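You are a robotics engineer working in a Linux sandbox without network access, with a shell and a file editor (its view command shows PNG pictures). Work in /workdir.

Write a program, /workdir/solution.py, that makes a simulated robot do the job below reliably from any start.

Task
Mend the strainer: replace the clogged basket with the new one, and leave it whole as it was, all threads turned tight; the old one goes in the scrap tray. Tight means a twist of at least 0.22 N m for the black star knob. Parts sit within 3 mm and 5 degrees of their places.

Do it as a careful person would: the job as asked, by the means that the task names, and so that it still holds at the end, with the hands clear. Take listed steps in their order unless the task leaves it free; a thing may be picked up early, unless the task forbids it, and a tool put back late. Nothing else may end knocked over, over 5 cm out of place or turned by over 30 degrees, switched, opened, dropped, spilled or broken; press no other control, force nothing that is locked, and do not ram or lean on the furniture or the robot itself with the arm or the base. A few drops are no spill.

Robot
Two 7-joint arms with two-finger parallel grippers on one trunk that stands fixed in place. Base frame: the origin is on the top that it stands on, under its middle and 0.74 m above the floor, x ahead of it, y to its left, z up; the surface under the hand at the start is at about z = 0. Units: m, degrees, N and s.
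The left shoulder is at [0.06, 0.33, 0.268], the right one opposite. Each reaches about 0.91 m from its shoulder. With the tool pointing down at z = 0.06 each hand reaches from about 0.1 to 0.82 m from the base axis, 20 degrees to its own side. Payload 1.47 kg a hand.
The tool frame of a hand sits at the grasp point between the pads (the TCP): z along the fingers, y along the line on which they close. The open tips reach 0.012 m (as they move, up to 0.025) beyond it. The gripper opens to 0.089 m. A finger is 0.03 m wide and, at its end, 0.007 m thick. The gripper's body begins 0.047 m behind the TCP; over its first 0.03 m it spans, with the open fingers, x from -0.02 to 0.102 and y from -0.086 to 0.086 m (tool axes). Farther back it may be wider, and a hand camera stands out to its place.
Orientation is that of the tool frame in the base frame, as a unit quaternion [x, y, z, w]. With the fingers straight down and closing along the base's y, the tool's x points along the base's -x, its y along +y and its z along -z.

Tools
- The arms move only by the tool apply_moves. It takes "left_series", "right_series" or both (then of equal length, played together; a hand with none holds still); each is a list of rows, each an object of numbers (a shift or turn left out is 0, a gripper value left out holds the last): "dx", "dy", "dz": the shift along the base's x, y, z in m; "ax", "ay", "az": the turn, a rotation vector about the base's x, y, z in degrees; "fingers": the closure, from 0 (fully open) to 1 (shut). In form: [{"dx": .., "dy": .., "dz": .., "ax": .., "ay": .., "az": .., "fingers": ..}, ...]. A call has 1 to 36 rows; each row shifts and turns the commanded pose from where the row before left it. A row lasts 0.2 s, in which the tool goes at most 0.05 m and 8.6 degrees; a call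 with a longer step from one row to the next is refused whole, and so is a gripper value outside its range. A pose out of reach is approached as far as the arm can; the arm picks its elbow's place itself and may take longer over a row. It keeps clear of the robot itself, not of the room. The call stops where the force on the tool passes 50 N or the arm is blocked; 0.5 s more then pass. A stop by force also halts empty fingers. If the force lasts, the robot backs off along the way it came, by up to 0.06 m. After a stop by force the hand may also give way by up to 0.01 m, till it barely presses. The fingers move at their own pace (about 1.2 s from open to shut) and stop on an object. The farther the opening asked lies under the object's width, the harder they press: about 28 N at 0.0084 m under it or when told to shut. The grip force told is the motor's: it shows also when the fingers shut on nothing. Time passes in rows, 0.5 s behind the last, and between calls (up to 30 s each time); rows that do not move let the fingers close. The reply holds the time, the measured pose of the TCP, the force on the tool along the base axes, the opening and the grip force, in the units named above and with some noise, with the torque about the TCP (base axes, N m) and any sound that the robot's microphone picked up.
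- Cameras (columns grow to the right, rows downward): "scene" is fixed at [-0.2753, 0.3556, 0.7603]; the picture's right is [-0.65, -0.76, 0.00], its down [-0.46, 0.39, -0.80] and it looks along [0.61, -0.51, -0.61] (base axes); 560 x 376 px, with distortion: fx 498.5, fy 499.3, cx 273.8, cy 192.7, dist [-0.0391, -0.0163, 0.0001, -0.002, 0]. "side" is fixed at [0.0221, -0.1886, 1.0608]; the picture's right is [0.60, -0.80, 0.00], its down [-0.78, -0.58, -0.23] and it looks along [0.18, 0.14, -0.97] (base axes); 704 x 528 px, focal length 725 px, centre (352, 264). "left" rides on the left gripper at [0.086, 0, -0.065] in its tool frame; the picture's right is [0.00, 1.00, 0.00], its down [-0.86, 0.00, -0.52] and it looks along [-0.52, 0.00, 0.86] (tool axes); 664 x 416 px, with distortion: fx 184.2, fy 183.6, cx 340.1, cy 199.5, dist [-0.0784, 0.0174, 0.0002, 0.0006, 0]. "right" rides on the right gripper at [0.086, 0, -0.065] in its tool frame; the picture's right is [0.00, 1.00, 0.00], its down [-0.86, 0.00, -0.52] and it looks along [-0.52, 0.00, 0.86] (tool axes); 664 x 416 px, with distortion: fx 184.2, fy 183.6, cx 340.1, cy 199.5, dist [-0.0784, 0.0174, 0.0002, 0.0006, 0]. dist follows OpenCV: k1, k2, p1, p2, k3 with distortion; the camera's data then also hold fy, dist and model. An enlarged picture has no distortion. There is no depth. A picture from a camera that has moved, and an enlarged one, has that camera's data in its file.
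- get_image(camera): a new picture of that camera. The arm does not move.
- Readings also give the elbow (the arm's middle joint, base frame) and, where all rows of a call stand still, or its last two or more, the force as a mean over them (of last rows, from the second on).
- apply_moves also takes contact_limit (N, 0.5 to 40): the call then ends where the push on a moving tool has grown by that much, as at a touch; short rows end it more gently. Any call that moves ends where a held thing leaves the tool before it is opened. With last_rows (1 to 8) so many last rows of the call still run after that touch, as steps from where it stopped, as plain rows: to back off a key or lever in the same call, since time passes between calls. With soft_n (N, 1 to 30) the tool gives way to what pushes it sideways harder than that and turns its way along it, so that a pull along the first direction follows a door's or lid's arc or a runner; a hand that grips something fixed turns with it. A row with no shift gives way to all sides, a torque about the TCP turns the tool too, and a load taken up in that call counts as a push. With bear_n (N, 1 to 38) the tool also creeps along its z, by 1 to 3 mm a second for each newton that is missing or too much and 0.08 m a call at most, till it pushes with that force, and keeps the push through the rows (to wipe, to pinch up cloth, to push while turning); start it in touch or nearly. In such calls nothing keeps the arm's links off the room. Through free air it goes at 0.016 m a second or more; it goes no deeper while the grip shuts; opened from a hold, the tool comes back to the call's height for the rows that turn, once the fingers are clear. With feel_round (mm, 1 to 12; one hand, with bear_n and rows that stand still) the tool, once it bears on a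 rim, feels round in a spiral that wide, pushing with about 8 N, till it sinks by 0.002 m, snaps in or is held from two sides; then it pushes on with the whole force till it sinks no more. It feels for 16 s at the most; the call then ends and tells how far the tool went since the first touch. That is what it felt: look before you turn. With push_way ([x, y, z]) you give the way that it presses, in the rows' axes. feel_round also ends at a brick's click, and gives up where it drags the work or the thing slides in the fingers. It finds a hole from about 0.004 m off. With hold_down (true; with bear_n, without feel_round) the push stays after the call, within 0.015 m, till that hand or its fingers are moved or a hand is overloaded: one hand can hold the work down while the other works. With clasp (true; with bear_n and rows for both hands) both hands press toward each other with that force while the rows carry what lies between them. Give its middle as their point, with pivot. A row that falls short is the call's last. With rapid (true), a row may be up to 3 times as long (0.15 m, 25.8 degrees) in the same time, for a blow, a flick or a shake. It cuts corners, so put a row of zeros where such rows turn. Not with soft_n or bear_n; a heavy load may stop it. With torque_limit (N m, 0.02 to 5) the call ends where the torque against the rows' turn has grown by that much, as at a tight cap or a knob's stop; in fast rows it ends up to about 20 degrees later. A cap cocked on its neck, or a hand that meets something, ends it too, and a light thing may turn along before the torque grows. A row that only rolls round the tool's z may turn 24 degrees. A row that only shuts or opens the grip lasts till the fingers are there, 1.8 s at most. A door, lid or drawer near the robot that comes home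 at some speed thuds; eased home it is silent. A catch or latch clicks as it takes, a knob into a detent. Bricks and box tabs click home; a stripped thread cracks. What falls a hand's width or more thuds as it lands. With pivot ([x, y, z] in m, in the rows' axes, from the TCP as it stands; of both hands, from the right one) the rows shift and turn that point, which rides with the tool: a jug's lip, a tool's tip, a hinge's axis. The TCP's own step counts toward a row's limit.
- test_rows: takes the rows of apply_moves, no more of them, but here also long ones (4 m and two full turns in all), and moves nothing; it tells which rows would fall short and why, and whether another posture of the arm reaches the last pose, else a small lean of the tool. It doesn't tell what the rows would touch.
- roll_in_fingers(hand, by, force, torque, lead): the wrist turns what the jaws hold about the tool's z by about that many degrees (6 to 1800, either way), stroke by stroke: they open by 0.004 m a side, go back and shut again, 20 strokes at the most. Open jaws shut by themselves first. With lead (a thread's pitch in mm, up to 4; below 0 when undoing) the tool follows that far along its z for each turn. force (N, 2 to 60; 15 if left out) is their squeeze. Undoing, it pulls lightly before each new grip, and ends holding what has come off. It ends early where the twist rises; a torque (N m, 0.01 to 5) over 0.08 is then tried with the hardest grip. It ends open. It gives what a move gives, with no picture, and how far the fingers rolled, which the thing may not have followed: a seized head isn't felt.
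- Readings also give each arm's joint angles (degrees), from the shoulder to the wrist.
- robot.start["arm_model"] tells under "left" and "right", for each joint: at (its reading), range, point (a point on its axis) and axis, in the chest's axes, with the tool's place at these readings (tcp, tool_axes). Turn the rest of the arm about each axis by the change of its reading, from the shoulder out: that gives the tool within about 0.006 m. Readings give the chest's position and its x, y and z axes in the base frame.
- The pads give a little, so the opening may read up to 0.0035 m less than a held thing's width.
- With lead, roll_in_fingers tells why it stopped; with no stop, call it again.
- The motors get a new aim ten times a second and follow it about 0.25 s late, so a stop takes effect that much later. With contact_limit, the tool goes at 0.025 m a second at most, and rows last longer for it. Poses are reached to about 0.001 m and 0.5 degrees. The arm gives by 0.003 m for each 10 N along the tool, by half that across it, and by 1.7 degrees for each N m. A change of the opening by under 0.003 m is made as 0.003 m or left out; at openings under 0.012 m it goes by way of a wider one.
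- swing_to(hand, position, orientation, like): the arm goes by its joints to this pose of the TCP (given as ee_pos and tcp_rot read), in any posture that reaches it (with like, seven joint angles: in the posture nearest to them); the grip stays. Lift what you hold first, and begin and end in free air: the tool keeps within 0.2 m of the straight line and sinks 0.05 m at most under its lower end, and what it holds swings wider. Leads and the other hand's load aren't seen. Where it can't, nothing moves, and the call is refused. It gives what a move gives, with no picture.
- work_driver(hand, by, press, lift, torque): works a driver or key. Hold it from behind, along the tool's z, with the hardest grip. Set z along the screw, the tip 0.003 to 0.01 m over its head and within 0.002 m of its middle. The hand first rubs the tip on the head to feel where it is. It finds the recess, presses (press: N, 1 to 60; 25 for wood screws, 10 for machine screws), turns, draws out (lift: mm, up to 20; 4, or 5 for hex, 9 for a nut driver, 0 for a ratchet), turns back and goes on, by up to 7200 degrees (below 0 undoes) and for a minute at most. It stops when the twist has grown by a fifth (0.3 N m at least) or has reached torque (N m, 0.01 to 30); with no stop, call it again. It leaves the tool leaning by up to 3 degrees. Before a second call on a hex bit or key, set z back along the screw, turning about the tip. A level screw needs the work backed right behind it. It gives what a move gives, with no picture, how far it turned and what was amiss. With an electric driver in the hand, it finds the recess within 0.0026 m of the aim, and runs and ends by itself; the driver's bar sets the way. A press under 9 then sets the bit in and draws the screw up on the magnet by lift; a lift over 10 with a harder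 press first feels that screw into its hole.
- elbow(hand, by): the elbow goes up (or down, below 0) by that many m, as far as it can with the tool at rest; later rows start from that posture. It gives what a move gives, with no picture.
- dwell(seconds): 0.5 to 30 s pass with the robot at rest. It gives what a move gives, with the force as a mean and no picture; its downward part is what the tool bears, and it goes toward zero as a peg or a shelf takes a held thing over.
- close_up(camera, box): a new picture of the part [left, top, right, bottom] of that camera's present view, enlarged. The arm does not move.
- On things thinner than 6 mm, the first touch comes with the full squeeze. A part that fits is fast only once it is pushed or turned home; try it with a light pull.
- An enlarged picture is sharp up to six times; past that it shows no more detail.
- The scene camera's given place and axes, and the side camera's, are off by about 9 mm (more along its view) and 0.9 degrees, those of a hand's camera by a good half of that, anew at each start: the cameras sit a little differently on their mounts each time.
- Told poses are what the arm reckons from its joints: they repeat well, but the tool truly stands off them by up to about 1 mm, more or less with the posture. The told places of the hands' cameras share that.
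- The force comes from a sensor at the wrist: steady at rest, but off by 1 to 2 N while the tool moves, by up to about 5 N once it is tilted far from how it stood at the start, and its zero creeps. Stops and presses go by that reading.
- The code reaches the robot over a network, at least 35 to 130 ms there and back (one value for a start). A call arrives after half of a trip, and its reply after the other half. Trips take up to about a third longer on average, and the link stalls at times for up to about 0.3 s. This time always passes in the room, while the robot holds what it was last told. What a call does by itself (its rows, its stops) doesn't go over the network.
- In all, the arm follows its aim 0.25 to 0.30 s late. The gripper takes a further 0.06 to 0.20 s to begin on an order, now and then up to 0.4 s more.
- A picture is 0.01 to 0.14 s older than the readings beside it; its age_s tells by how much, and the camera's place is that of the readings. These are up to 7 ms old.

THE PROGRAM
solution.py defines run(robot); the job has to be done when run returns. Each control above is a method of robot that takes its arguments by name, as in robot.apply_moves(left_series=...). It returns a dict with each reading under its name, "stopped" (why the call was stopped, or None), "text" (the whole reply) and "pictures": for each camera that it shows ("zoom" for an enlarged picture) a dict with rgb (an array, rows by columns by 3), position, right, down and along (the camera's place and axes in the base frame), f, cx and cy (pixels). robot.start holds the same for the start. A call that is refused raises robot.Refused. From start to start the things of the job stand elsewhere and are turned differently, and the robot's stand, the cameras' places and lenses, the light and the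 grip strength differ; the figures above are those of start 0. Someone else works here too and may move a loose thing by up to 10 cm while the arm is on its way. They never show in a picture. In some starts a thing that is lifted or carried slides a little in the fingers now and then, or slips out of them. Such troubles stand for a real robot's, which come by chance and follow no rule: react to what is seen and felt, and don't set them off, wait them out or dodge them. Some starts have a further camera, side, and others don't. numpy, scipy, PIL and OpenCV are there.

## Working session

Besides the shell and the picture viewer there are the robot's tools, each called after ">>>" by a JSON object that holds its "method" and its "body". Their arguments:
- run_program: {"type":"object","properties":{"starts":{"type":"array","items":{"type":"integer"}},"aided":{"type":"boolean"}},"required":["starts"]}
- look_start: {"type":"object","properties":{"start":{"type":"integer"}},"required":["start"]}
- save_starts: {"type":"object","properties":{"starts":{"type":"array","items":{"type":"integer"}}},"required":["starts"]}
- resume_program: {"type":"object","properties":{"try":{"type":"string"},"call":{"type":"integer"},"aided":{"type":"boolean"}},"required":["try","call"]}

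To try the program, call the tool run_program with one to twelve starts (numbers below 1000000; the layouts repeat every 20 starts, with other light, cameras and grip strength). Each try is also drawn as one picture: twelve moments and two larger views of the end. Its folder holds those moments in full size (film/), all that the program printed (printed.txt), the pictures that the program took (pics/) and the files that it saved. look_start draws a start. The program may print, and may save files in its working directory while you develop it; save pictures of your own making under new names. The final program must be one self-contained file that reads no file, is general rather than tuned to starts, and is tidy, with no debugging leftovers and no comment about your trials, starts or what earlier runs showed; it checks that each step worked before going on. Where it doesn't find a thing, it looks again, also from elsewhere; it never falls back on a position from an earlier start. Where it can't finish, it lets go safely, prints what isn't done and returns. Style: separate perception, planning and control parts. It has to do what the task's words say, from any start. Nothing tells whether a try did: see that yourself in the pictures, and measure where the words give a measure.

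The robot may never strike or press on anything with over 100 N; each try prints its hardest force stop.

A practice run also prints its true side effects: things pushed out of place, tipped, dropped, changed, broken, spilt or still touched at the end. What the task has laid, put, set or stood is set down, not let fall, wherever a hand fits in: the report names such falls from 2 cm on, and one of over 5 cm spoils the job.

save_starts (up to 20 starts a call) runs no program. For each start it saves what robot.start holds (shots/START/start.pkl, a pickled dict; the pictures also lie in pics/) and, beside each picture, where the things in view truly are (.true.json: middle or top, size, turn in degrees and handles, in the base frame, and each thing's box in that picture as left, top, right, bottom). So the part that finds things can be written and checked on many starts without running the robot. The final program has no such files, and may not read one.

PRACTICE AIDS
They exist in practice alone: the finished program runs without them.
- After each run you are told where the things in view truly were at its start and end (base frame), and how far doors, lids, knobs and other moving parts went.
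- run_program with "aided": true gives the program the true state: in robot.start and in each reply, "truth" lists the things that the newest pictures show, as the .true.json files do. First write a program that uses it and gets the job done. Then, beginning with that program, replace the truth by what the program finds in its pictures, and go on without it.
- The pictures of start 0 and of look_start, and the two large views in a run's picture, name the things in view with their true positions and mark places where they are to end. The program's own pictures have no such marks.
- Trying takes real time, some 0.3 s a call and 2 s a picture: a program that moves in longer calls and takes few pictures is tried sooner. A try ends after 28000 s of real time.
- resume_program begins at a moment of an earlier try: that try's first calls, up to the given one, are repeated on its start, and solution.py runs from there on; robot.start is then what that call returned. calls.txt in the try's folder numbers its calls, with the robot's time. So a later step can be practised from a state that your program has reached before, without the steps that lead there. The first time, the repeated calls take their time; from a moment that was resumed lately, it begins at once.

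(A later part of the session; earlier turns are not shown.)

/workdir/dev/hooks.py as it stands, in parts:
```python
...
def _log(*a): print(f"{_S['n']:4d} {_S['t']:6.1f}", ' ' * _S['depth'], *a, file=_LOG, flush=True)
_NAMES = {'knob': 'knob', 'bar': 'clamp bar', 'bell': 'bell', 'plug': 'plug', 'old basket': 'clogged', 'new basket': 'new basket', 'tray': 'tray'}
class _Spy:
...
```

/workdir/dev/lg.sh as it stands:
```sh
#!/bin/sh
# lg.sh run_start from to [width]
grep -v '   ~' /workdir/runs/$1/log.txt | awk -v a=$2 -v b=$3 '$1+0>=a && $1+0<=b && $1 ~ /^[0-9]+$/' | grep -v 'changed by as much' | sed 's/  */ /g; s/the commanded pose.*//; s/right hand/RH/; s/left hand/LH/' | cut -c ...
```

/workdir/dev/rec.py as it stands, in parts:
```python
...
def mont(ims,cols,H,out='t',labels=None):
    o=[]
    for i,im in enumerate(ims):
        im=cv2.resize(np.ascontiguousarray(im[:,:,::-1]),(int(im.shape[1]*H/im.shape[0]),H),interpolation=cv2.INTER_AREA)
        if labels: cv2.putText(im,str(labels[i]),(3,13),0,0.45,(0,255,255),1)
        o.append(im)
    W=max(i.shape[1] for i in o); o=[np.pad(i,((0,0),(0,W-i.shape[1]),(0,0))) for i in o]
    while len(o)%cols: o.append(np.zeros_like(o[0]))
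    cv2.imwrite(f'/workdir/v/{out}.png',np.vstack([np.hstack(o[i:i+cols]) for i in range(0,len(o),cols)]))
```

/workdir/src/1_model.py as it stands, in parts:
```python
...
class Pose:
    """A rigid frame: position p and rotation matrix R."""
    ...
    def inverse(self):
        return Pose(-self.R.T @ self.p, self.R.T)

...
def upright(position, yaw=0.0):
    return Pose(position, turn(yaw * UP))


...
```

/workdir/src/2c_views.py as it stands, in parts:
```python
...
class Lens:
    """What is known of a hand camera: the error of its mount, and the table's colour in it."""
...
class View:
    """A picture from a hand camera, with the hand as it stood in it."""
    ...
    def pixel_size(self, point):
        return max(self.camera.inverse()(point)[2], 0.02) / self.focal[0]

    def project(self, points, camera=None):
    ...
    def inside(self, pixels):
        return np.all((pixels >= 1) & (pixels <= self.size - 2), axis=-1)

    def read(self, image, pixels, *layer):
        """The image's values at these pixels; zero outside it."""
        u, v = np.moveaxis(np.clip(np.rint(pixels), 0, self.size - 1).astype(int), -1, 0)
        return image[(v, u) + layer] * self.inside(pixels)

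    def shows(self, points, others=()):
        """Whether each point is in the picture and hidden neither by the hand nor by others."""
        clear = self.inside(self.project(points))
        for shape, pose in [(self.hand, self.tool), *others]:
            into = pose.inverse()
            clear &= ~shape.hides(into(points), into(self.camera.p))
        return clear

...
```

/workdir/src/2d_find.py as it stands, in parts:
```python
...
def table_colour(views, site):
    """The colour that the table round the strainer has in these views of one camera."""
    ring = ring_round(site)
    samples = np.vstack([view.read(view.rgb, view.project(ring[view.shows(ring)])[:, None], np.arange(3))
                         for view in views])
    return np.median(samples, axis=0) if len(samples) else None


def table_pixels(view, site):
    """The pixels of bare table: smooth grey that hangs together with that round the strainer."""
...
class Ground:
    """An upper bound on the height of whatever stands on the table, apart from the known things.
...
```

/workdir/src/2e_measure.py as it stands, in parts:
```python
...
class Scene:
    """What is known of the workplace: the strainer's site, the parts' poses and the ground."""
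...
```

```bash
cd /workdir && cat > dev/sd.py <<'E'
import sys,glob,time,pickle,os
exec(''.join(open(f).read() for f in sorted(glob.glob('/workdir/src/[123]*.py'))),globals())
np.set_printoptions(precision=3,suppress=True,linewidth=200)
PARTS={p.name:p for p in (*KNOBS,BAR,BELL,PLUG,OLD_BASKET,NEW_BASKET,TRAY)}
NAMES={'knob':'knob','bar':'clamp bar','bell':'bell','plug':'plug','old basket':'clogged','new basket':'new basket','tray':'tray'}
def mkview(d):
    L=Lens(); L.mount=Pose(*d['mount']); L.table_colour=d['table']; return View(d['pic'],L,Pose(*d['tool']),d['gap'])
def load(f):
    d=pickle.load(open(f,'rb')); sc=Scene(Pose(*d['site'])); sc.poses={PARTS[n]:Pose(*q) for n,q in d['poses'].items()}
    sc.ground=Ground.__new__(Ground); sc.ground.height=d['ground'].astype(float); part=PARTS[d['part']]
    others=[sc.poses[p](p.height/2*UP) for p in sc.poses if p is not part and p.kind==part.kind]
    T=[t for t in d['truth'] if NAMES[part.kind] in t['name'] and 'valve' not in t['name'] and 'centre' in t and all(np.linalg.norm(o-t['centre'])>.02 for o in others)]
    return d,sc,part,[mkview(v) for v in d['views']],T[0] if T else None
def files(pat='*'): return sorted(glob.glob(f'/workdir/runs/{pat}/s_*.pkl'),key=lambda f:(f.split('/')[-2],int(f.split('_')[-1][:-4])))
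def tag(f): return f.split('/')[-2].replace('_start','.')+'/'+f.split('/')[-1][:-4]
def sheet(ims,cols,w,h,out='t'):
    rows=-(-len(ims)//cols); M=np.zeros((rows*h,cols*w,3),np.uint8)
    for i,(im,txt) in enumerate(ims):
        a=cv2.resize(np.clip(im,0,255).astype(np.uint8),(w,h),interpolation=cv2.INTER_AREA); cv2.putText(a,txt,(2,11),0,.38,(255,255,0),1); M[i//cols*h:][:h,i%cols*w:][:,:w]=a
    cv2.imwrite(f'/workdir/v/{out}.png',M[...,::-1])
E
cat > /tmp/a.py <<'E'
exec(open('/workdir/dev/sd.py').read())
seen={}
for f in sorted(glob.glob('/workdir/runs/01[45]_*/m_*_id.pkl'))+sorted(glob.glob('/workdir/runs/01[45]_*/m_*_rest.pkl')):
    d=pickle.load(open(f,'rb')); v=mkview(d)
    for t in d['truth']:
        if NAMES[d['kind']] in t['name'] and 'valve' not in t['name'] and t.get('tilt',0)>20:
            c=np.array(t['centre']); u=v.project(c); r=max(t['size'])*.8/v.pixel_size(c)
            if v.inside(u) and r>40 and v.shows(c[None])[0]:
                key=(f.split('/')[-2],d['kind'],t['tilt'],tuple(c.round(2)))
                if key not in seen or r>seen[key][0] and r<230:
                    M=np.float32([[110/r,0,110-u[0]*110/r],[0,110/r,110-u[1]*110/r]]); seen[key]=(r,cv2.warpAffine(v.rgb,M,(220,220)),f"{key[0][-2:]} {d['kind']} {t['tilt']} z{c[2]}")
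print(len(seen)); sheet([(a[1]*1.3,a[2]) for a in sorted(seen.values(),key=lambda a:a[2][3:])][:24],6,220,220)
E
OMP_NUM_THREADS=1 python3 /tmp/a.py
```

```text
14
```

View /workdir/v/t.png

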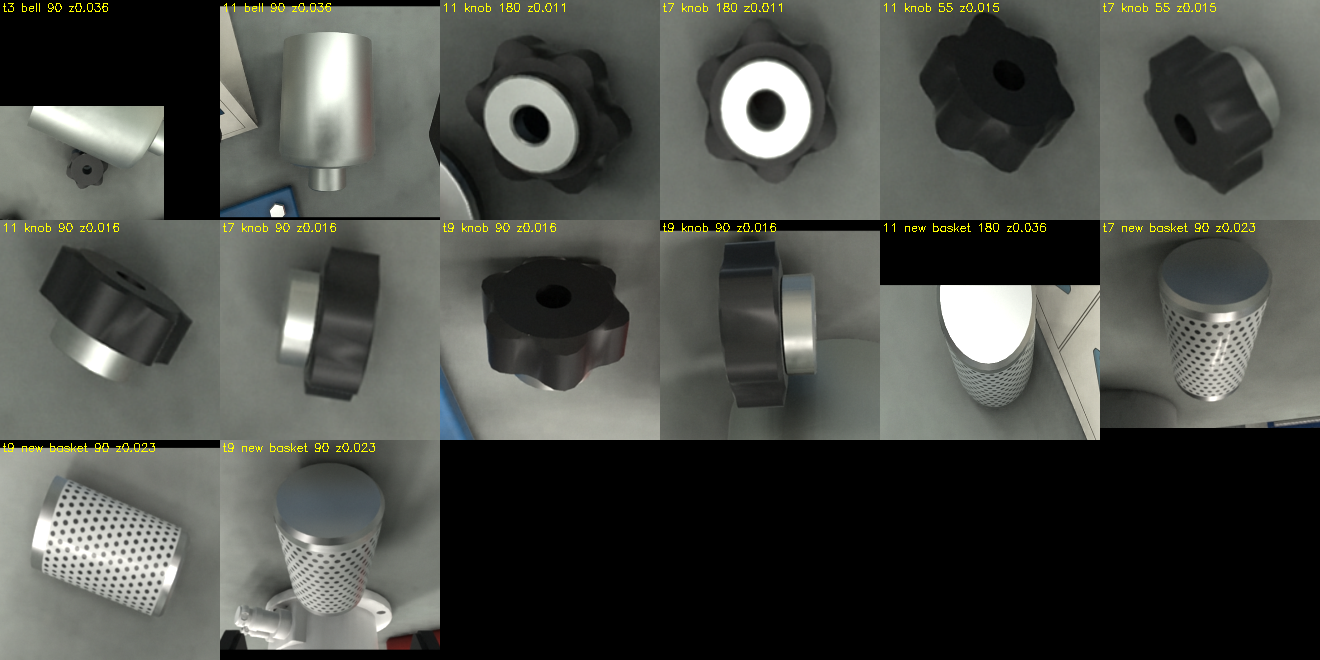

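```bash
cd /workdir && cat > /tmp/a.py <<'E'
exec(open('/workdir/dev/sd.py').read())
import json
from PIL import Image
def raw(run,n):
    f=sorted(g for g in glob.glob(f'/workdir/runs/{run}/pics/*_*t.png'))
    L={'left':Lens(),'right':Lens()}; V=[]
    for g in f[:n]:
        j=json.load(open(g[:-3]+'json')); j['rgb']=np.array(Image.open(g).convert('RGB'))
        cam=Pose(j['position'],np.column_stack([j['right'],j['down'],j['along']]))
        tool=cam@Pose([.086,0,-.065],Rotation.from_matrix(np.array([[0,1,0],[-.857,0,-.515],[-.515,0,.857]]).T).as_matrix()).inverse()
        V.append(View(j,L['left' if 'left' in g else 'right'],tool,.089))
    return V
V=raw('015_start4',7); site=upright([.5,-.01,0],0)
for v in V: v.lens.table_colour=table_colour([w for w in V if w.lens is v.lens],site)
ims=[]
for v in V[1:]:
    m=table_pixels(v,site); im=v.rgb.copy(); im[m]=im[m]*[1,1,.75]; im[cv2.morphologyEx(m.astype(np.uint8),cv2.MORPH_GRADIENT,np.ones((2,2)))>0]=(255,0,0); ims.append((im,str(v.lens.table_colour)))
sheet(ims,2,664,416)
E
OMP_NUM_THREADS=1 python3 /tmp/a.py
```

```text
(no output)
```

View /workdir/v/t.png

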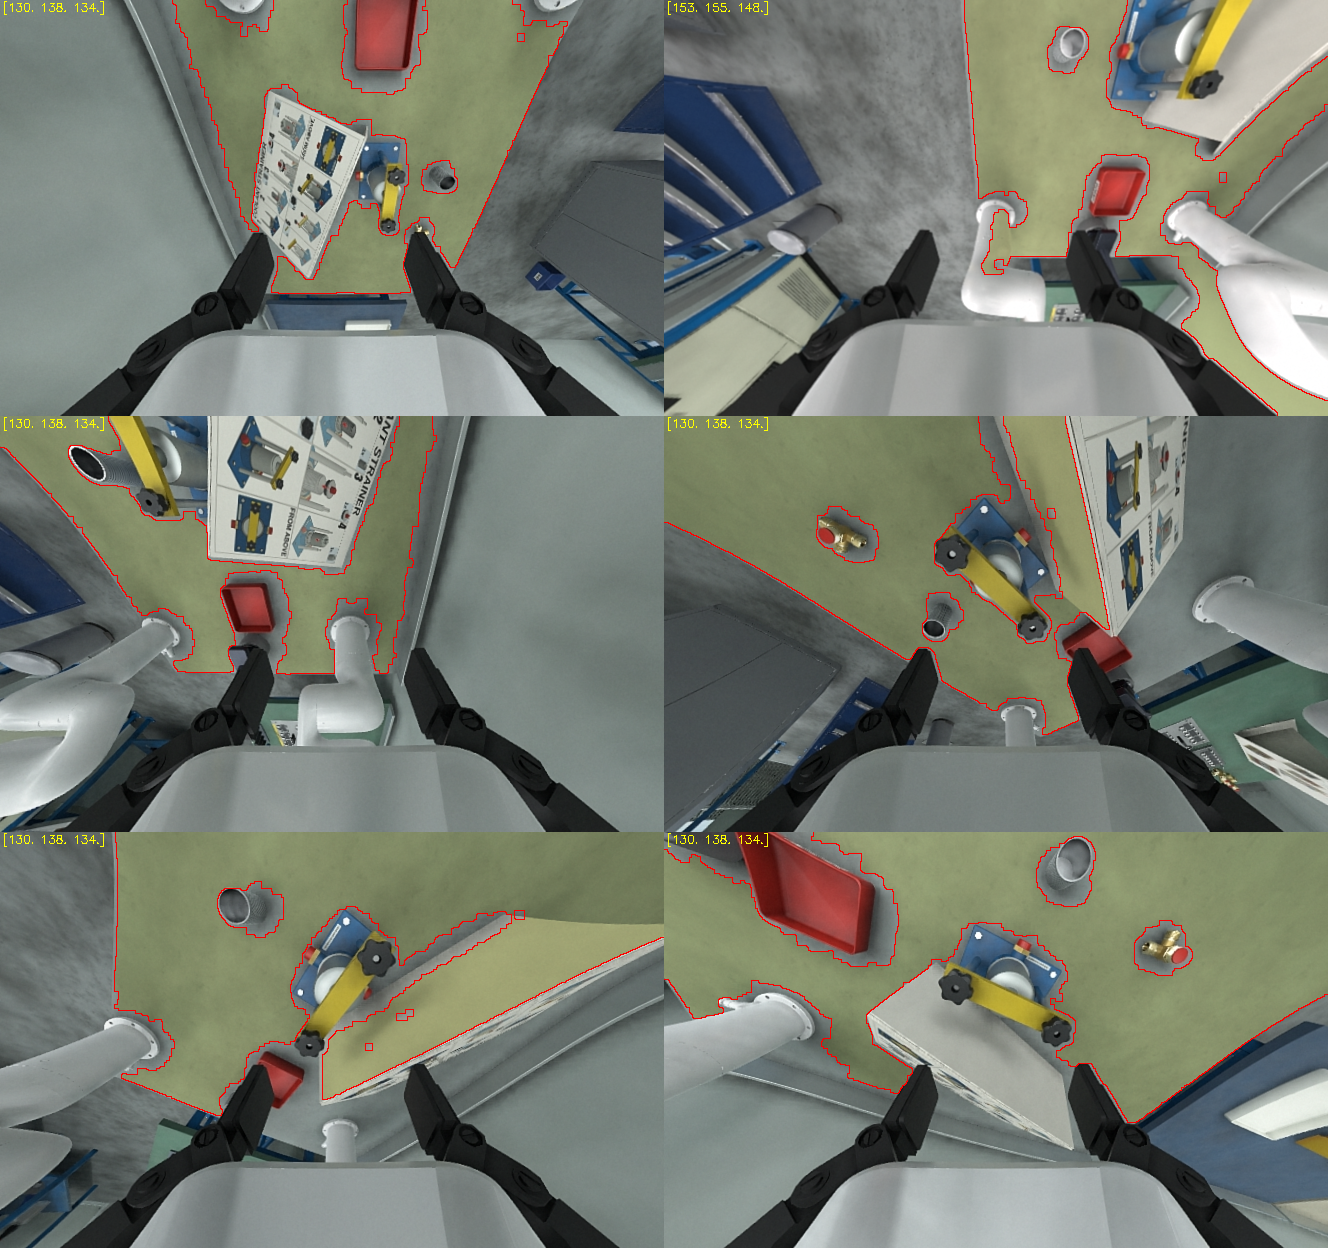

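```bash
cd /workdir && python3 - <<'E'
s=open('/tmp/a.py').read()
open('dev/sd.py','a').write(s[s.index('import json'):s.index("V=raw(")])
E
cat > /tmp/a.py <<'E'
exec(open('/workdir/dev/sd.py').read())
ims=[]
for run,xy,ks in (('015_start4',[.5,-.01],(4,5,6)),('015_start11',[.5,-.01],(2,5)),('015_start0',[.148,.007],(3,5)),('015_start13',[.5,.01],(2,5)),('015_start5',[.36,.2],(4,)),('015_start9',[.21,-.1],(4,)),('015_start7',[.31,-.1],(5,))):
    V=raw(run,7); site=upright([*xy,0],0)
    for v in V: v.lens.table_colour=table_colour([w for w in V if w.lens is v.lens],site)
    for k in ks:
        v=V[k]; m=table_pixels(v,site); sh=cv2.GaussianBlur(v.shades,(0,0),1.5); w=np.log(sh[...,0]/sh[...,1]); u=np.log(sh[...,2]/sh[...,1])
        im=cv2.applyColorMap(np.clip(128+w*128/.08,0,255).astype(np.uint8),cv2.COLORMAP_JET)[...,::-1].astype(np.float32); im[~m]=.5*im[~m]+.2*v.rgb[~m]
        ims.append((im[:330],f'{run} {k}')); print(run,k,np.percentile(w[m],[1,10,50,90,99]),np.percentile(u[m],[1,10,50,90,99]))
sheet(ims,3,440,220)
E
OMP_NUM_THREADS=1 python3 /tmp/a.py
```

```text
015_start4 4 [-0.026 -0.022 -0.014  0.033  0.039] [-0.028 -0.022  0.008  0.013  0.016]
015_start4 5 [-0.027 -0.023 -0.013  0.036  0.04 ] [-0.029 -0.025  0.007  0.013  0.016]
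015_start4 6 [-0.036 -0.026 -0.016 -0.009  0.001] [0.001 0.005 0.01  0.014 0.016]
015_start11 2 [-0.018 -0.012 -0.002  0.005  0.014] [-0.001  0.002  0.007  0.011  0.017]
015_start11 5 [-0.019 -0.012 -0.002  0.004  0.008] [-0.002  0.002  0.006  0.011  0.016]
015_start0 3 [-0.022 -0.015 -0.005  0.004  0.017] [-0.004  0.001  0.011  0.015  0.021]
015_start0 5 [-0.021 -0.016 -0.009 -0.002  0.004] [-0.003  0.001  0.007  0.014  0.017]
015_start13 2 [-0.03  -0.016 -0.009 -0.004 -0.   ] [0.004 0.006 0.009 0.012 0.014]
015_start13 5 [-0.022 -0.013 -0.005  0.001  0.006] [-0.003  0.001  0.006  0.01   0.014]
015_start5 4 [-0.019 -0.012 -0.005 -0.     0.005] [-0.007 -0.004  0.001  0.005  0.01 ]
015_start9 4 [-0.039 -0.033 -0.027 -0.02  -0.014] [-0.005 -0.001  0.003  0.011  0.015]
015_start7 5 [-0.027 -0.022 -0.012 -0.005 -0.   ] [0.003 0.006 0.011 0.015 0.018]
```

View /workdir/v/t.png

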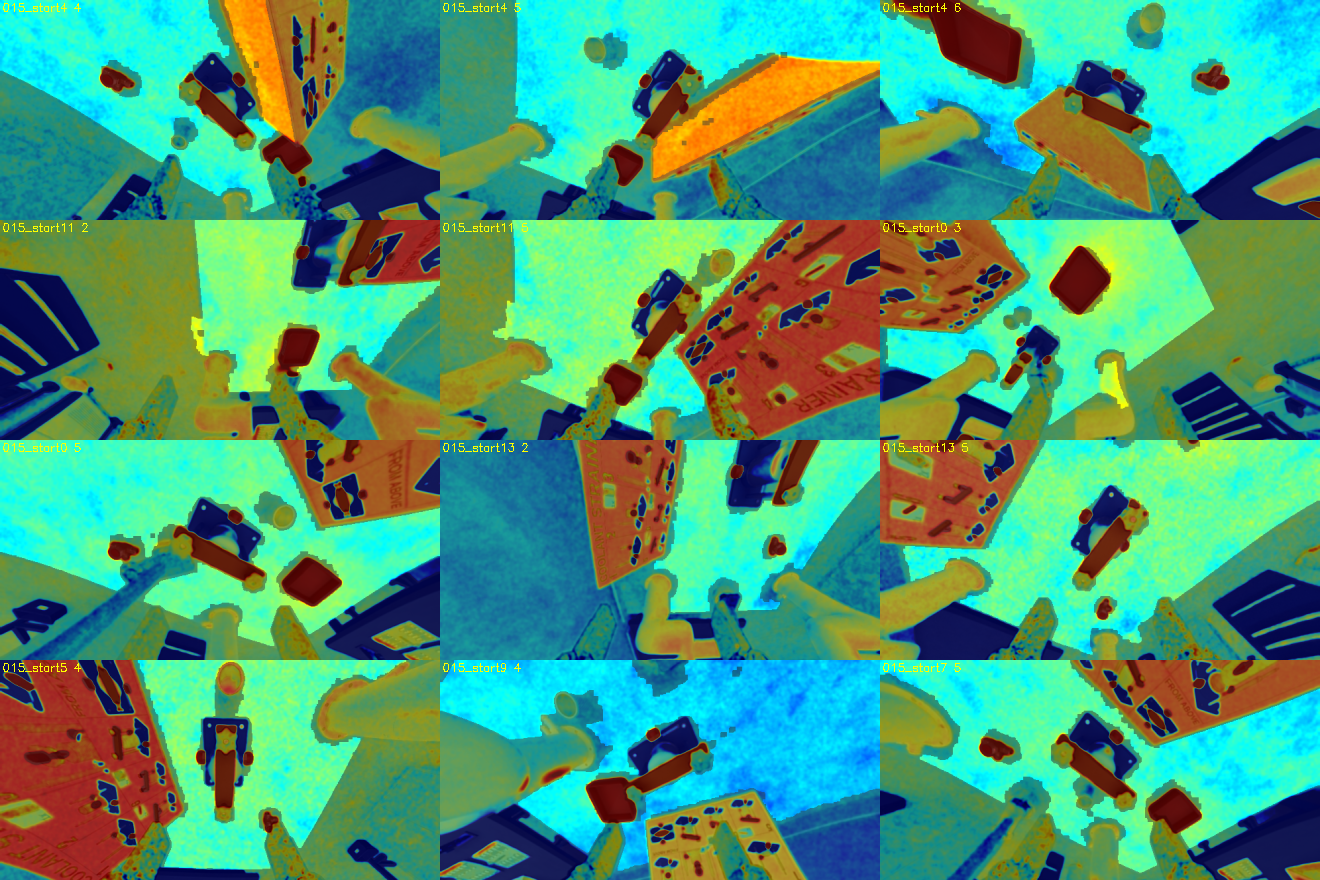

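```bash
cd /workdir && cat > /tmp/a.py <<'E'
exec(open('/workdir/dev/sd.py').read())
ims=[];last=None
for f in files('015*'):
    d,sc,part,V,T=load(f)
    if T is None or len(V)!=1 or T['centre'][2]>.07: continue
    key=(f.split('/')[-2],part.name,tuple(np.round(T['centre'],2)))
    if key==last: continue
    last=key
    v=V[-1]; c=np.array(T['centre']); u=v.project(c); m=table_pixels(v,sc.site); im=v.rgb.copy(); im[cv2.morphologyEx(m.astype(np.uint8),cv2.MORPH_GRADIENT,np.ones((2,2)))>0]=(255,0,0)
    M=np.float32([[1,0,80-round(u[0])],[0,1,80-round(u[1])]]); ims.append((cv2.warpAffine(im,M,(160,160)),f"{tag(f)[4:]} {part.kind} {T['tilt']}"))
print(len(ims)); sheet(ims[:35],7,190,190)
E
OMP_NUM_THREADS=1 python3 /tmp/a.py; dev/lg.sh 015_start7 683 700 200| grep -v grips | head -12
```

```text
22
 683 1049.7 DROP clamp bar 0.06
 691 1059.2 at right [ 0.5067 -0.3648 0.2999] yaw -4 lean -0 cost 0.0
 692 1059.2 cand bar 0.5s [(0.55, [0.506, -0.335], 0), (0.53, [0.494, -0.353], 0), (0.43, [0.519, -0.318], 0)]
 692 1059.2 cand bar 0.0s []
 693 1059.2 identify bar 0.58 [ 0.4945 -0.3533 0.0001] yaw 59 tilt 0 err [ -7.5 -11.3 0.1] ttilt 0
 693 1059.2 sight 1s [(0.0, 0)] truth [([0.502, -0.342, 0.006], 0)]
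 693 1059.2 SEARCH clamp bar missed 0.00 [ 0.502 -0.342 0.006] tilt 0 from 0.024
 697 1066.7 at right [ 0.5064 -0.3655 0.3001] yaw 126 lean 0 cost 0.3
 698 1066.7 cand bar 0.9s [(0.61, [0.5, -0.342], 0), (0.47, [0.513, -0.318], 0), (0.38, [0.489, -0.365], 0)]
 698 1066.7 cand bar 0.0s []
 699 1066.7 identify bar 0.44 [ 0.515 -0.3192 0.0001] yaw 59 tilt 0 err [13. 22.8 0.1] ttilt 0
 699 1066.7 sight 1s [(0.0, 0)] truth [([0.502, -0.342, 0.006], 0)]
```

View /workdir/v/t.png

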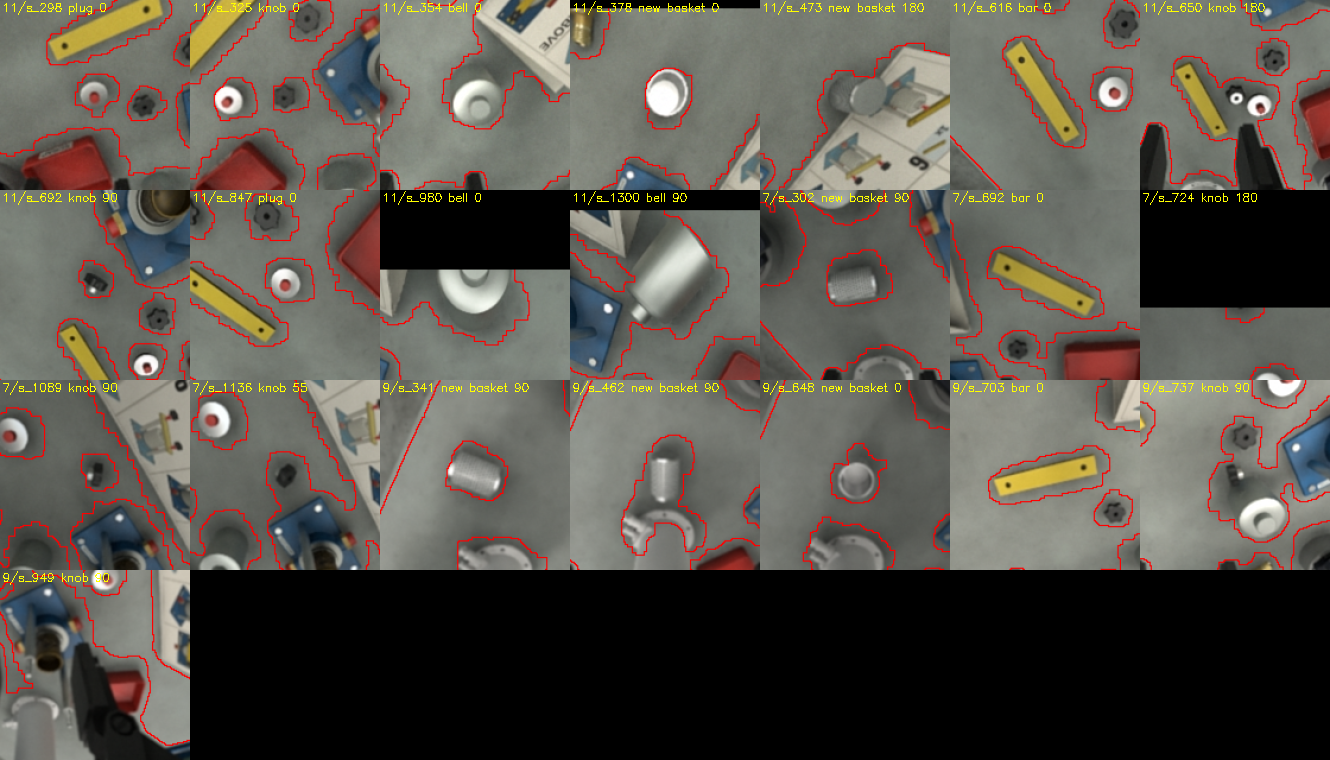

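```bash
cd /workdir && for s in 7 9 11; do grep -E 'RECOV|GAVE' runs/015_start$s/log.txt | sed 's/  */ /g' | cut -c1-70 | tr '\n' ';'; echo; done; dev/lg.sh 015_start7 766 900 135 | grep -v -E 'cand|identify|sight|test_rows|search|fetch|let_go|felt False' | head -56
```

```text
 661 1016.2 GAVE UP new basket the new basket was not where it should ; 700 1066.7 RECOVERED clamp bar 12;1203 2281.2 GAVE UP second knob the second knob was not where it shoul;
 652 1149.5 RECOVERED new basket 584; 714 1220.3 RECOVERED clamp bar 14;1196 2581.2 RECOVERED second knob 795;
 302 453.5 RECOVERED magnet plug 4; 329 494.8 RECOVERED first knob 4; 358 555.4 RECOVERED bell cover 3; 590 1010.4 GAVE UP new basket a pose was out of reach; 627 1047.7 RECOVERED clamp bar 13; 821 1353.6 RECOVERED second knob 281; 903 1410.9 RECOVERED magnet plug 33;1602 1852.0 GAVE UP bell cover the bell cover was not where it should ;
 766 1228.6 SEARCH second knob FALSE 0.44 [0.31 0.296 0.011] tilt 180 from 0.001
 767 1228.6 grips right 0.0s [(10.4, -46, -30), (11.1, -46, -15), (11.6, 74, 45)]
 774 1275.1 at right [0.311 0.2969 0.0712] yaw -46 lean -15 cost 11.1
 775 1275.1 rest knob 0.57 [0.3096 0.2971 0.022 ] yaw -166 tilt 180 err [-0.4 1.1 -0. ] ttilt 180
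 775 1275.1 grips right 0.1s [(10.4, -46, -30), (11.1, -46, -15), (11.6, 74, 45)]
 778 1278.0 at right [0.3115 0.2949 0.0709] yaw -46 lean -30 cost 10.4
 780 1280.8 rest knob 0.37 [0.3098 0.2971 0.022 ] yaw -165 tilt 180 err [-0.2 1.1 0. ] ttilt 180
 780 1280.8 !! Lost the second knob was not where it should be
 788 1291.5 at right [0.3094 0.2575 0.3002] yaw 68 lean -0 cost 1.9
 793 1291.5 SEARCH second knob missed 0.25 [0.31 0.296 0.011] tilt 180 from 0.001
 797 1321.0 at right [0.3108 0.2574 0.2994] yaw -162 lean 1 cost 2.2
 802 1321.0 SEARCH second knob FALSE 0.72 [0.31 0.296 0.011] tilt 180 from 0.001
 803 1321.0 grips right 0.1s [(10.4, -46, -30), (11.1, -46, -15), (11.6, 74, 45)]
 810 1367.6 at right [0.3114 0.2964 0.071 ] yaw -46 lean -15 cost 11.1
 811 1367.6 rest knob 0.56 [0.3099 0.2973 0.022 ] yaw -166 tilt 180 err [-0.1 1.3 -0. ] ttilt 180
 811 1367.6 grips right 0.1s [(10.4, -46, -30), (11.1, -46, -15), (11.6, 74, 45)]
 815 1371.2 at right [0.3118 0.295 0.0717] yaw -46 lean -30 cost 10.4
 817 1374.0 rest knob 0.37 [0.31 0.2966 0.022 ] yaw -165 tilt 180 err [-0. 0.6 0. ] ttilt 180
 817 1374.0 !! Lost the second knob was not where it should be
 825 1384.3 at right [0.3099 0.257 0.3009] yaw 68 lean 0 cost 1.9
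 830 1384.3 SEARCH second knob missed 0.14 [0.31 0.296 0.011] tilt 180 from 0.001
 834 1414.6 at right [0.3096 0.2573 0.3 ] yaw -162 lean 0 cost 2.2
 839 1414.6 SEARCH second knob missed 0.39 [0.31 0.296 0.011] tilt 180 from 0.001
 840 1414.6 grips right 0.0s [(10.4, -46, -30), (11.1, -46, -15), (11.6, 74, 45)]
 846 1460.6 at right [0.3113 0.2964 0.07 ] yaw -46 lean -15 cost 11.1
 847 1460.6 rest knob 0.57 [0.3097 0.2971 0.022 ] yaw -166 tilt 180 err [-0.3 1.1 -0. ] ttilt 180
 847 1460.6 grips right 0.0s [(10.4, -46, -30), (11.1, -46, -15), (11.6, 74, 45)]
 850 1463.6 at right [0.3121 0.2951 0.071 ] yaw -46 lean -30 cost 10.4
 852 1466.4 rest knob 0.37 [0.3099 0.2966 0.022 ] yaw -165 tilt 180 err [-0.1 0.6 0. ] ttilt 180
 852 1466.4 !! Lost the second knob was not where it should be
 859 1476.0 at right [0.3099 0.2571 0.3002] yaw 68 lean 0 cost 1.9
 864 1476.0 SEARCH second knob missed 0.24 [0.31 0.296 0.011] tilt 180 from 0.001
 868 1513.2 at right [0.3096 0.2569 0.3001] yaw -162 lean 0 cost 2.2
 873 1513.2 SEARCH second knob missed 0.27 [0.31 0.296 0.011] tilt 180 from 0.001
 874 1513.2 grips right 0.0s [(10.4, -46, -30), (11.1, -46, -15), (11.6, 74, 45)]
 881 1560.3 at right [0.3118 0.2971 0.0704] yaw -46 lean -15 cost 11.1
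 882 1560.3 rest knob 0.56 [0.3098 0.2973 0.022 ] yaw -166 tilt 180 err [-0.2 1.3 -0. ] ttilt 180
 882 1560.3 grips right 0.0s [(10.4, -46, -30), (11.1, -46, -15), (11.6, 74, 45)]
 884 1562.3 at right [0.3118 0.2953 0.0708] yaw -46 lean -30 cost 10.4
 886 1565.1 rest knob 0.39 [0.3099 0.2966 0.022 ] yaw -166 tilt 180 err [-0.1 0.6 0. ] ttilt 180
 886 1565.1 !! Lost the second knob was not where it should be
 894 1575.5 at right [0.3094 0.2576 0.2994] yaw 68 lean 0 cost 1.9
 899 1575.5 SEARCH second knob missed 0.15 [0.31 0.296 0.011] tilt 180 from 0.001
```

```bash
cd /workdir && F='cand|identify|sight|test_rows|search|fetch|let_go|felt False|grips'; dev/lg.sh 015_start11 658 821 120 | grep -v -E "$F" | grep -v -E 'at .* 0\.(3|299)' | head -42; echo; dev/lg.sh 015_start9 345 470 120 | grep -v -E "$F" | grep -v -E 'at .* 0\.(3|299)' | head -24
```

```text
 658 1106.2 SEARCH second knob FALSE 0.50 [0.306 0.134 0.011] tilt 180 from 0.134
 663 1144.2 at left [0.3065 0.1342 0.0751] yaw 59 lean -30 cost 10.5
 664 1144.2 rest knob 0.56 [0.3054 0.132 0.022 ] yaw 179 tilt 180 err [-0.6 -2. 0. ] ttilt 180
 668 1147.5 at left [0.3074 0.1351 0.0712] yaw 59 lean -30 cost 10.5
 670 1150.3 rest knob 0.42 [0.3053 0.1313 0.0222] yaw 179 tilt 180 err [-0.7 -2.7 0.2] ttilt 180
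 671 1152.2 gap 0.0353
 671 1152.2 set_down _Stand
 675 1160.7 at left [0.4291 0.127 0.0476] yaw -60 lean 60 cost 1.1
 676 1160.7 held knob 0.38 moved [ 1.1 -0. 0.3] lean 150.2 err [ 0.8 -0.8 -1. ] ttilt 90
 678 1162.8 at left [0.429 0.1268 0.0475] yaw -60 lean 60 cost 1.1
 679 1165.0 felt True dz 7.3 [-0.8 1.2 1.6]
 684 1169.5 at left [0.429 0.1256 0.0787] yaw -59 lean 60 cost 0.0
 684 1169.5 !! Lost the second knob was not where it should be
 693 1177.6 rest knob 0.00 [ 0.5631 -0.0094 0.164 ] yaw -30 tilt 0 err [ 119.1 -122.4 159. ] ttilt 90
 693 1177.6 rest knob 0.00 [ 0.5395 -0.0329 0.172 ] yaw -30 tilt 0 err [ 95.5 -145.9 167. ] ttilt 90
 693 1177.6 rest knob 0.00 [ 0.5395 -0.0329 0.178 ] yaw -30 tilt 0 err [ 95.5 -145.9 173. ] ttilt 90
 693 1177.6 rest knob 0.00 [ 0.5395 -0.0329 0.189 ] yaw -30 tilt 0 err [ 95.5 -145.9 184. ] ttilt 90
 697 1177.6 SEARCH second knob FALSE 0.55 [0.444 0.113 0.016] tilt 90 from 0.013
 748 1222.2 rest knob -0.01 [ 0.5637 -0.0093 0.164 ] yaw 31 tilt 0 err [ 119.7 -122.3 159. ] ttilt 90
 748 1222.2 rest knob 0.07 [0.5671 0.001 0.172 ] yaw -4 tilt 0 err [ 123.1 -112. 167. ] ttilt 90
 748 1222.2 rest knob 0.05 [ 0.5568 -0.0025 0.178 ] yaw -29 tilt 0 err [ 112.8 -115.5 173. ] ttilt 90
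 748 1222.2 rest knob 0.04 [ 0.5681 -0.0077 0.189 ] yaw -7 tilt 0 err [ 124.1 -120.7 184. ] ttilt 90
 750 1222.2 SEARCH second knob missed 0.18 [0.444 0.113 0.016] tilt 90 from 0.013
 758 1262.9 at left [0.447 0.109 0.0835] yaw -59 lean 15 cost 5.3
 759 1262.9 rest knob 0.62 [0.4401 0.1221 0.017 ] yaw 31 tilt 90 err [ 1.7 -0.3 1. ] ttilt 90
 763 1266.2 at left [0.4473 0.1107 0.0826] yaw -59 lean 15 cost 5.3
 765 1269.5 rest knob 0.57 [0.4399 0.122 0.0172] yaw 31 tilt 90 err [ 1.5 -0.5 1.3] ttilt 90
 766 1271.3 gap 0.0324
 766 1271.3 set_down _Stand
 770 1275.5 at left [0.4358 0.1157 0.0507] yaw -60 lean 60 cost 1.1
 771 1275.5 held knob 0.63 moved [-0.2 -0.3 0.2] lean 104.4 err [1.2 0.3 0.6] ttilt 44
 775 1279.2 at left [0.4352 0.1164 0.0504] yaw -59 lean 60 cost 1.1
 776 1281.6 felt True dz 4.3 [-0.6 1. 1. ]
 781 1285.9 at left [0.4355 0.1157 0.0812] yaw -60 lean 60 cost 0.0
 781 1285.9 !! Lost the second knob was not where it should be
 789 1293.2 rest knob 0.00 [ 0.5631 -0.0094 0.164 ] yaw -30 tilt 0 err [ 123.1 -117.4 160. ] ttilt 55
 789 1293.2 rest knob 0.00 [ 0.5408 -0.0336 0.172 ] yaw -30 tilt 0 err [ 100.8 -141.6 168. ] ttilt 55
 789 1293.2 rest knob 0.00 [ 0.5395 -0.0329 0.178 ] yaw -30 tilt 0 err [ 99.5 -140.9 174. ] ttilt 55
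 789 1293.2 rest knob 0.00 [ 0.5395 -0.0329 0.189 ] yaw -30 tilt 0 err [ 99.5 -140.9 185. ] ttilt 55
 793 1293.2 SEARCH second knob ok 0.68 [0.44 0.108 0.015] tilt 55 from 0.01
 797 1330.8 at left [0.4422 0.1053 0.0848] yaw -60 lean 15 cost 1.9
 798 1330.8 rest knob 0.72 [0.437 0.1149 0.0098] yaw -7 tilt 54 err [ 1.5 -0.9 1.1] ttilt 55

 345 569.4 SEARCH new basket ok 0.64 [-0.077 -0.2 0.023] tilt 90 from 0.054
 378 595.4 at left [0.3291 0.2975 0.4192] yaw 0 lean 0 NONE
 382 602.6 at left [0.3307 0.2976 0.4206] yaw 0 lean -0 cost 0.0
 386 614.3 . apply_moves stopped in row 23 (RH): the arm was blocked (arm near the robot's body); 
 386 614.3 !! Setback stopped in row 23 (RH): the arm was blocked (arm near the robot's body); 
 422 630.3 at left [0.3294 0.2971 0.4199] yaw -0 lean 0 NONE
 424 635.6 at left [0.3298 0.297 0.4203] yaw -0 lean 0 cost 0.0
 430 650.9 at right [-0.0785 -0.1998 0.1817] yaw 14 lean 15 cost 16.8
 431 650.9 rest new basket 0.55 [-0.0417 -0.191 0.0227] yaw -76 tilt 90 err [ 0.5 0.2 -0.2] ttilt 90
 435 654.7 at right [-0.0781 -0.201 0.1802] yaw 14 lean 15 cost 15.7
 438 664.3 rest new basket 0.58 [-0.0416 -0.1912 0.0226] yaw -76 tilt 90 err [ 0.5 -0. -0.4] ttilt 90
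 439 666.8 gap 0.0453
 439 666.8 set_down _Stand
 442 676.4 at right [-0.0306 -0.1972 0.0703] yaw 120 lean -30 cost 1.6
 443 676.4 held new basket 0.68 moved [-1.3 -0.4 -0.9] lean -75.6 err [ 0. -0.9 1.2] ttilt 45
 447 680.3 at right [-0.0311 -0.1966 0.0689] yaw 120 lean -30 cost 1.6
 448 682.5 felt True dz 3.5 [ 0.5 -0.1 0.6]
 453 687.8 at right [-0.0318 -0.1963 0.13 ] yaw 120 lean -30 cost 0.0
 453 687.8 !! Lost the new basket was not where it should be
 466 696.3 SEARCH new basket missed 0.26 [-0.014 -0.213 0.023] tilt 90 from 0.045
```

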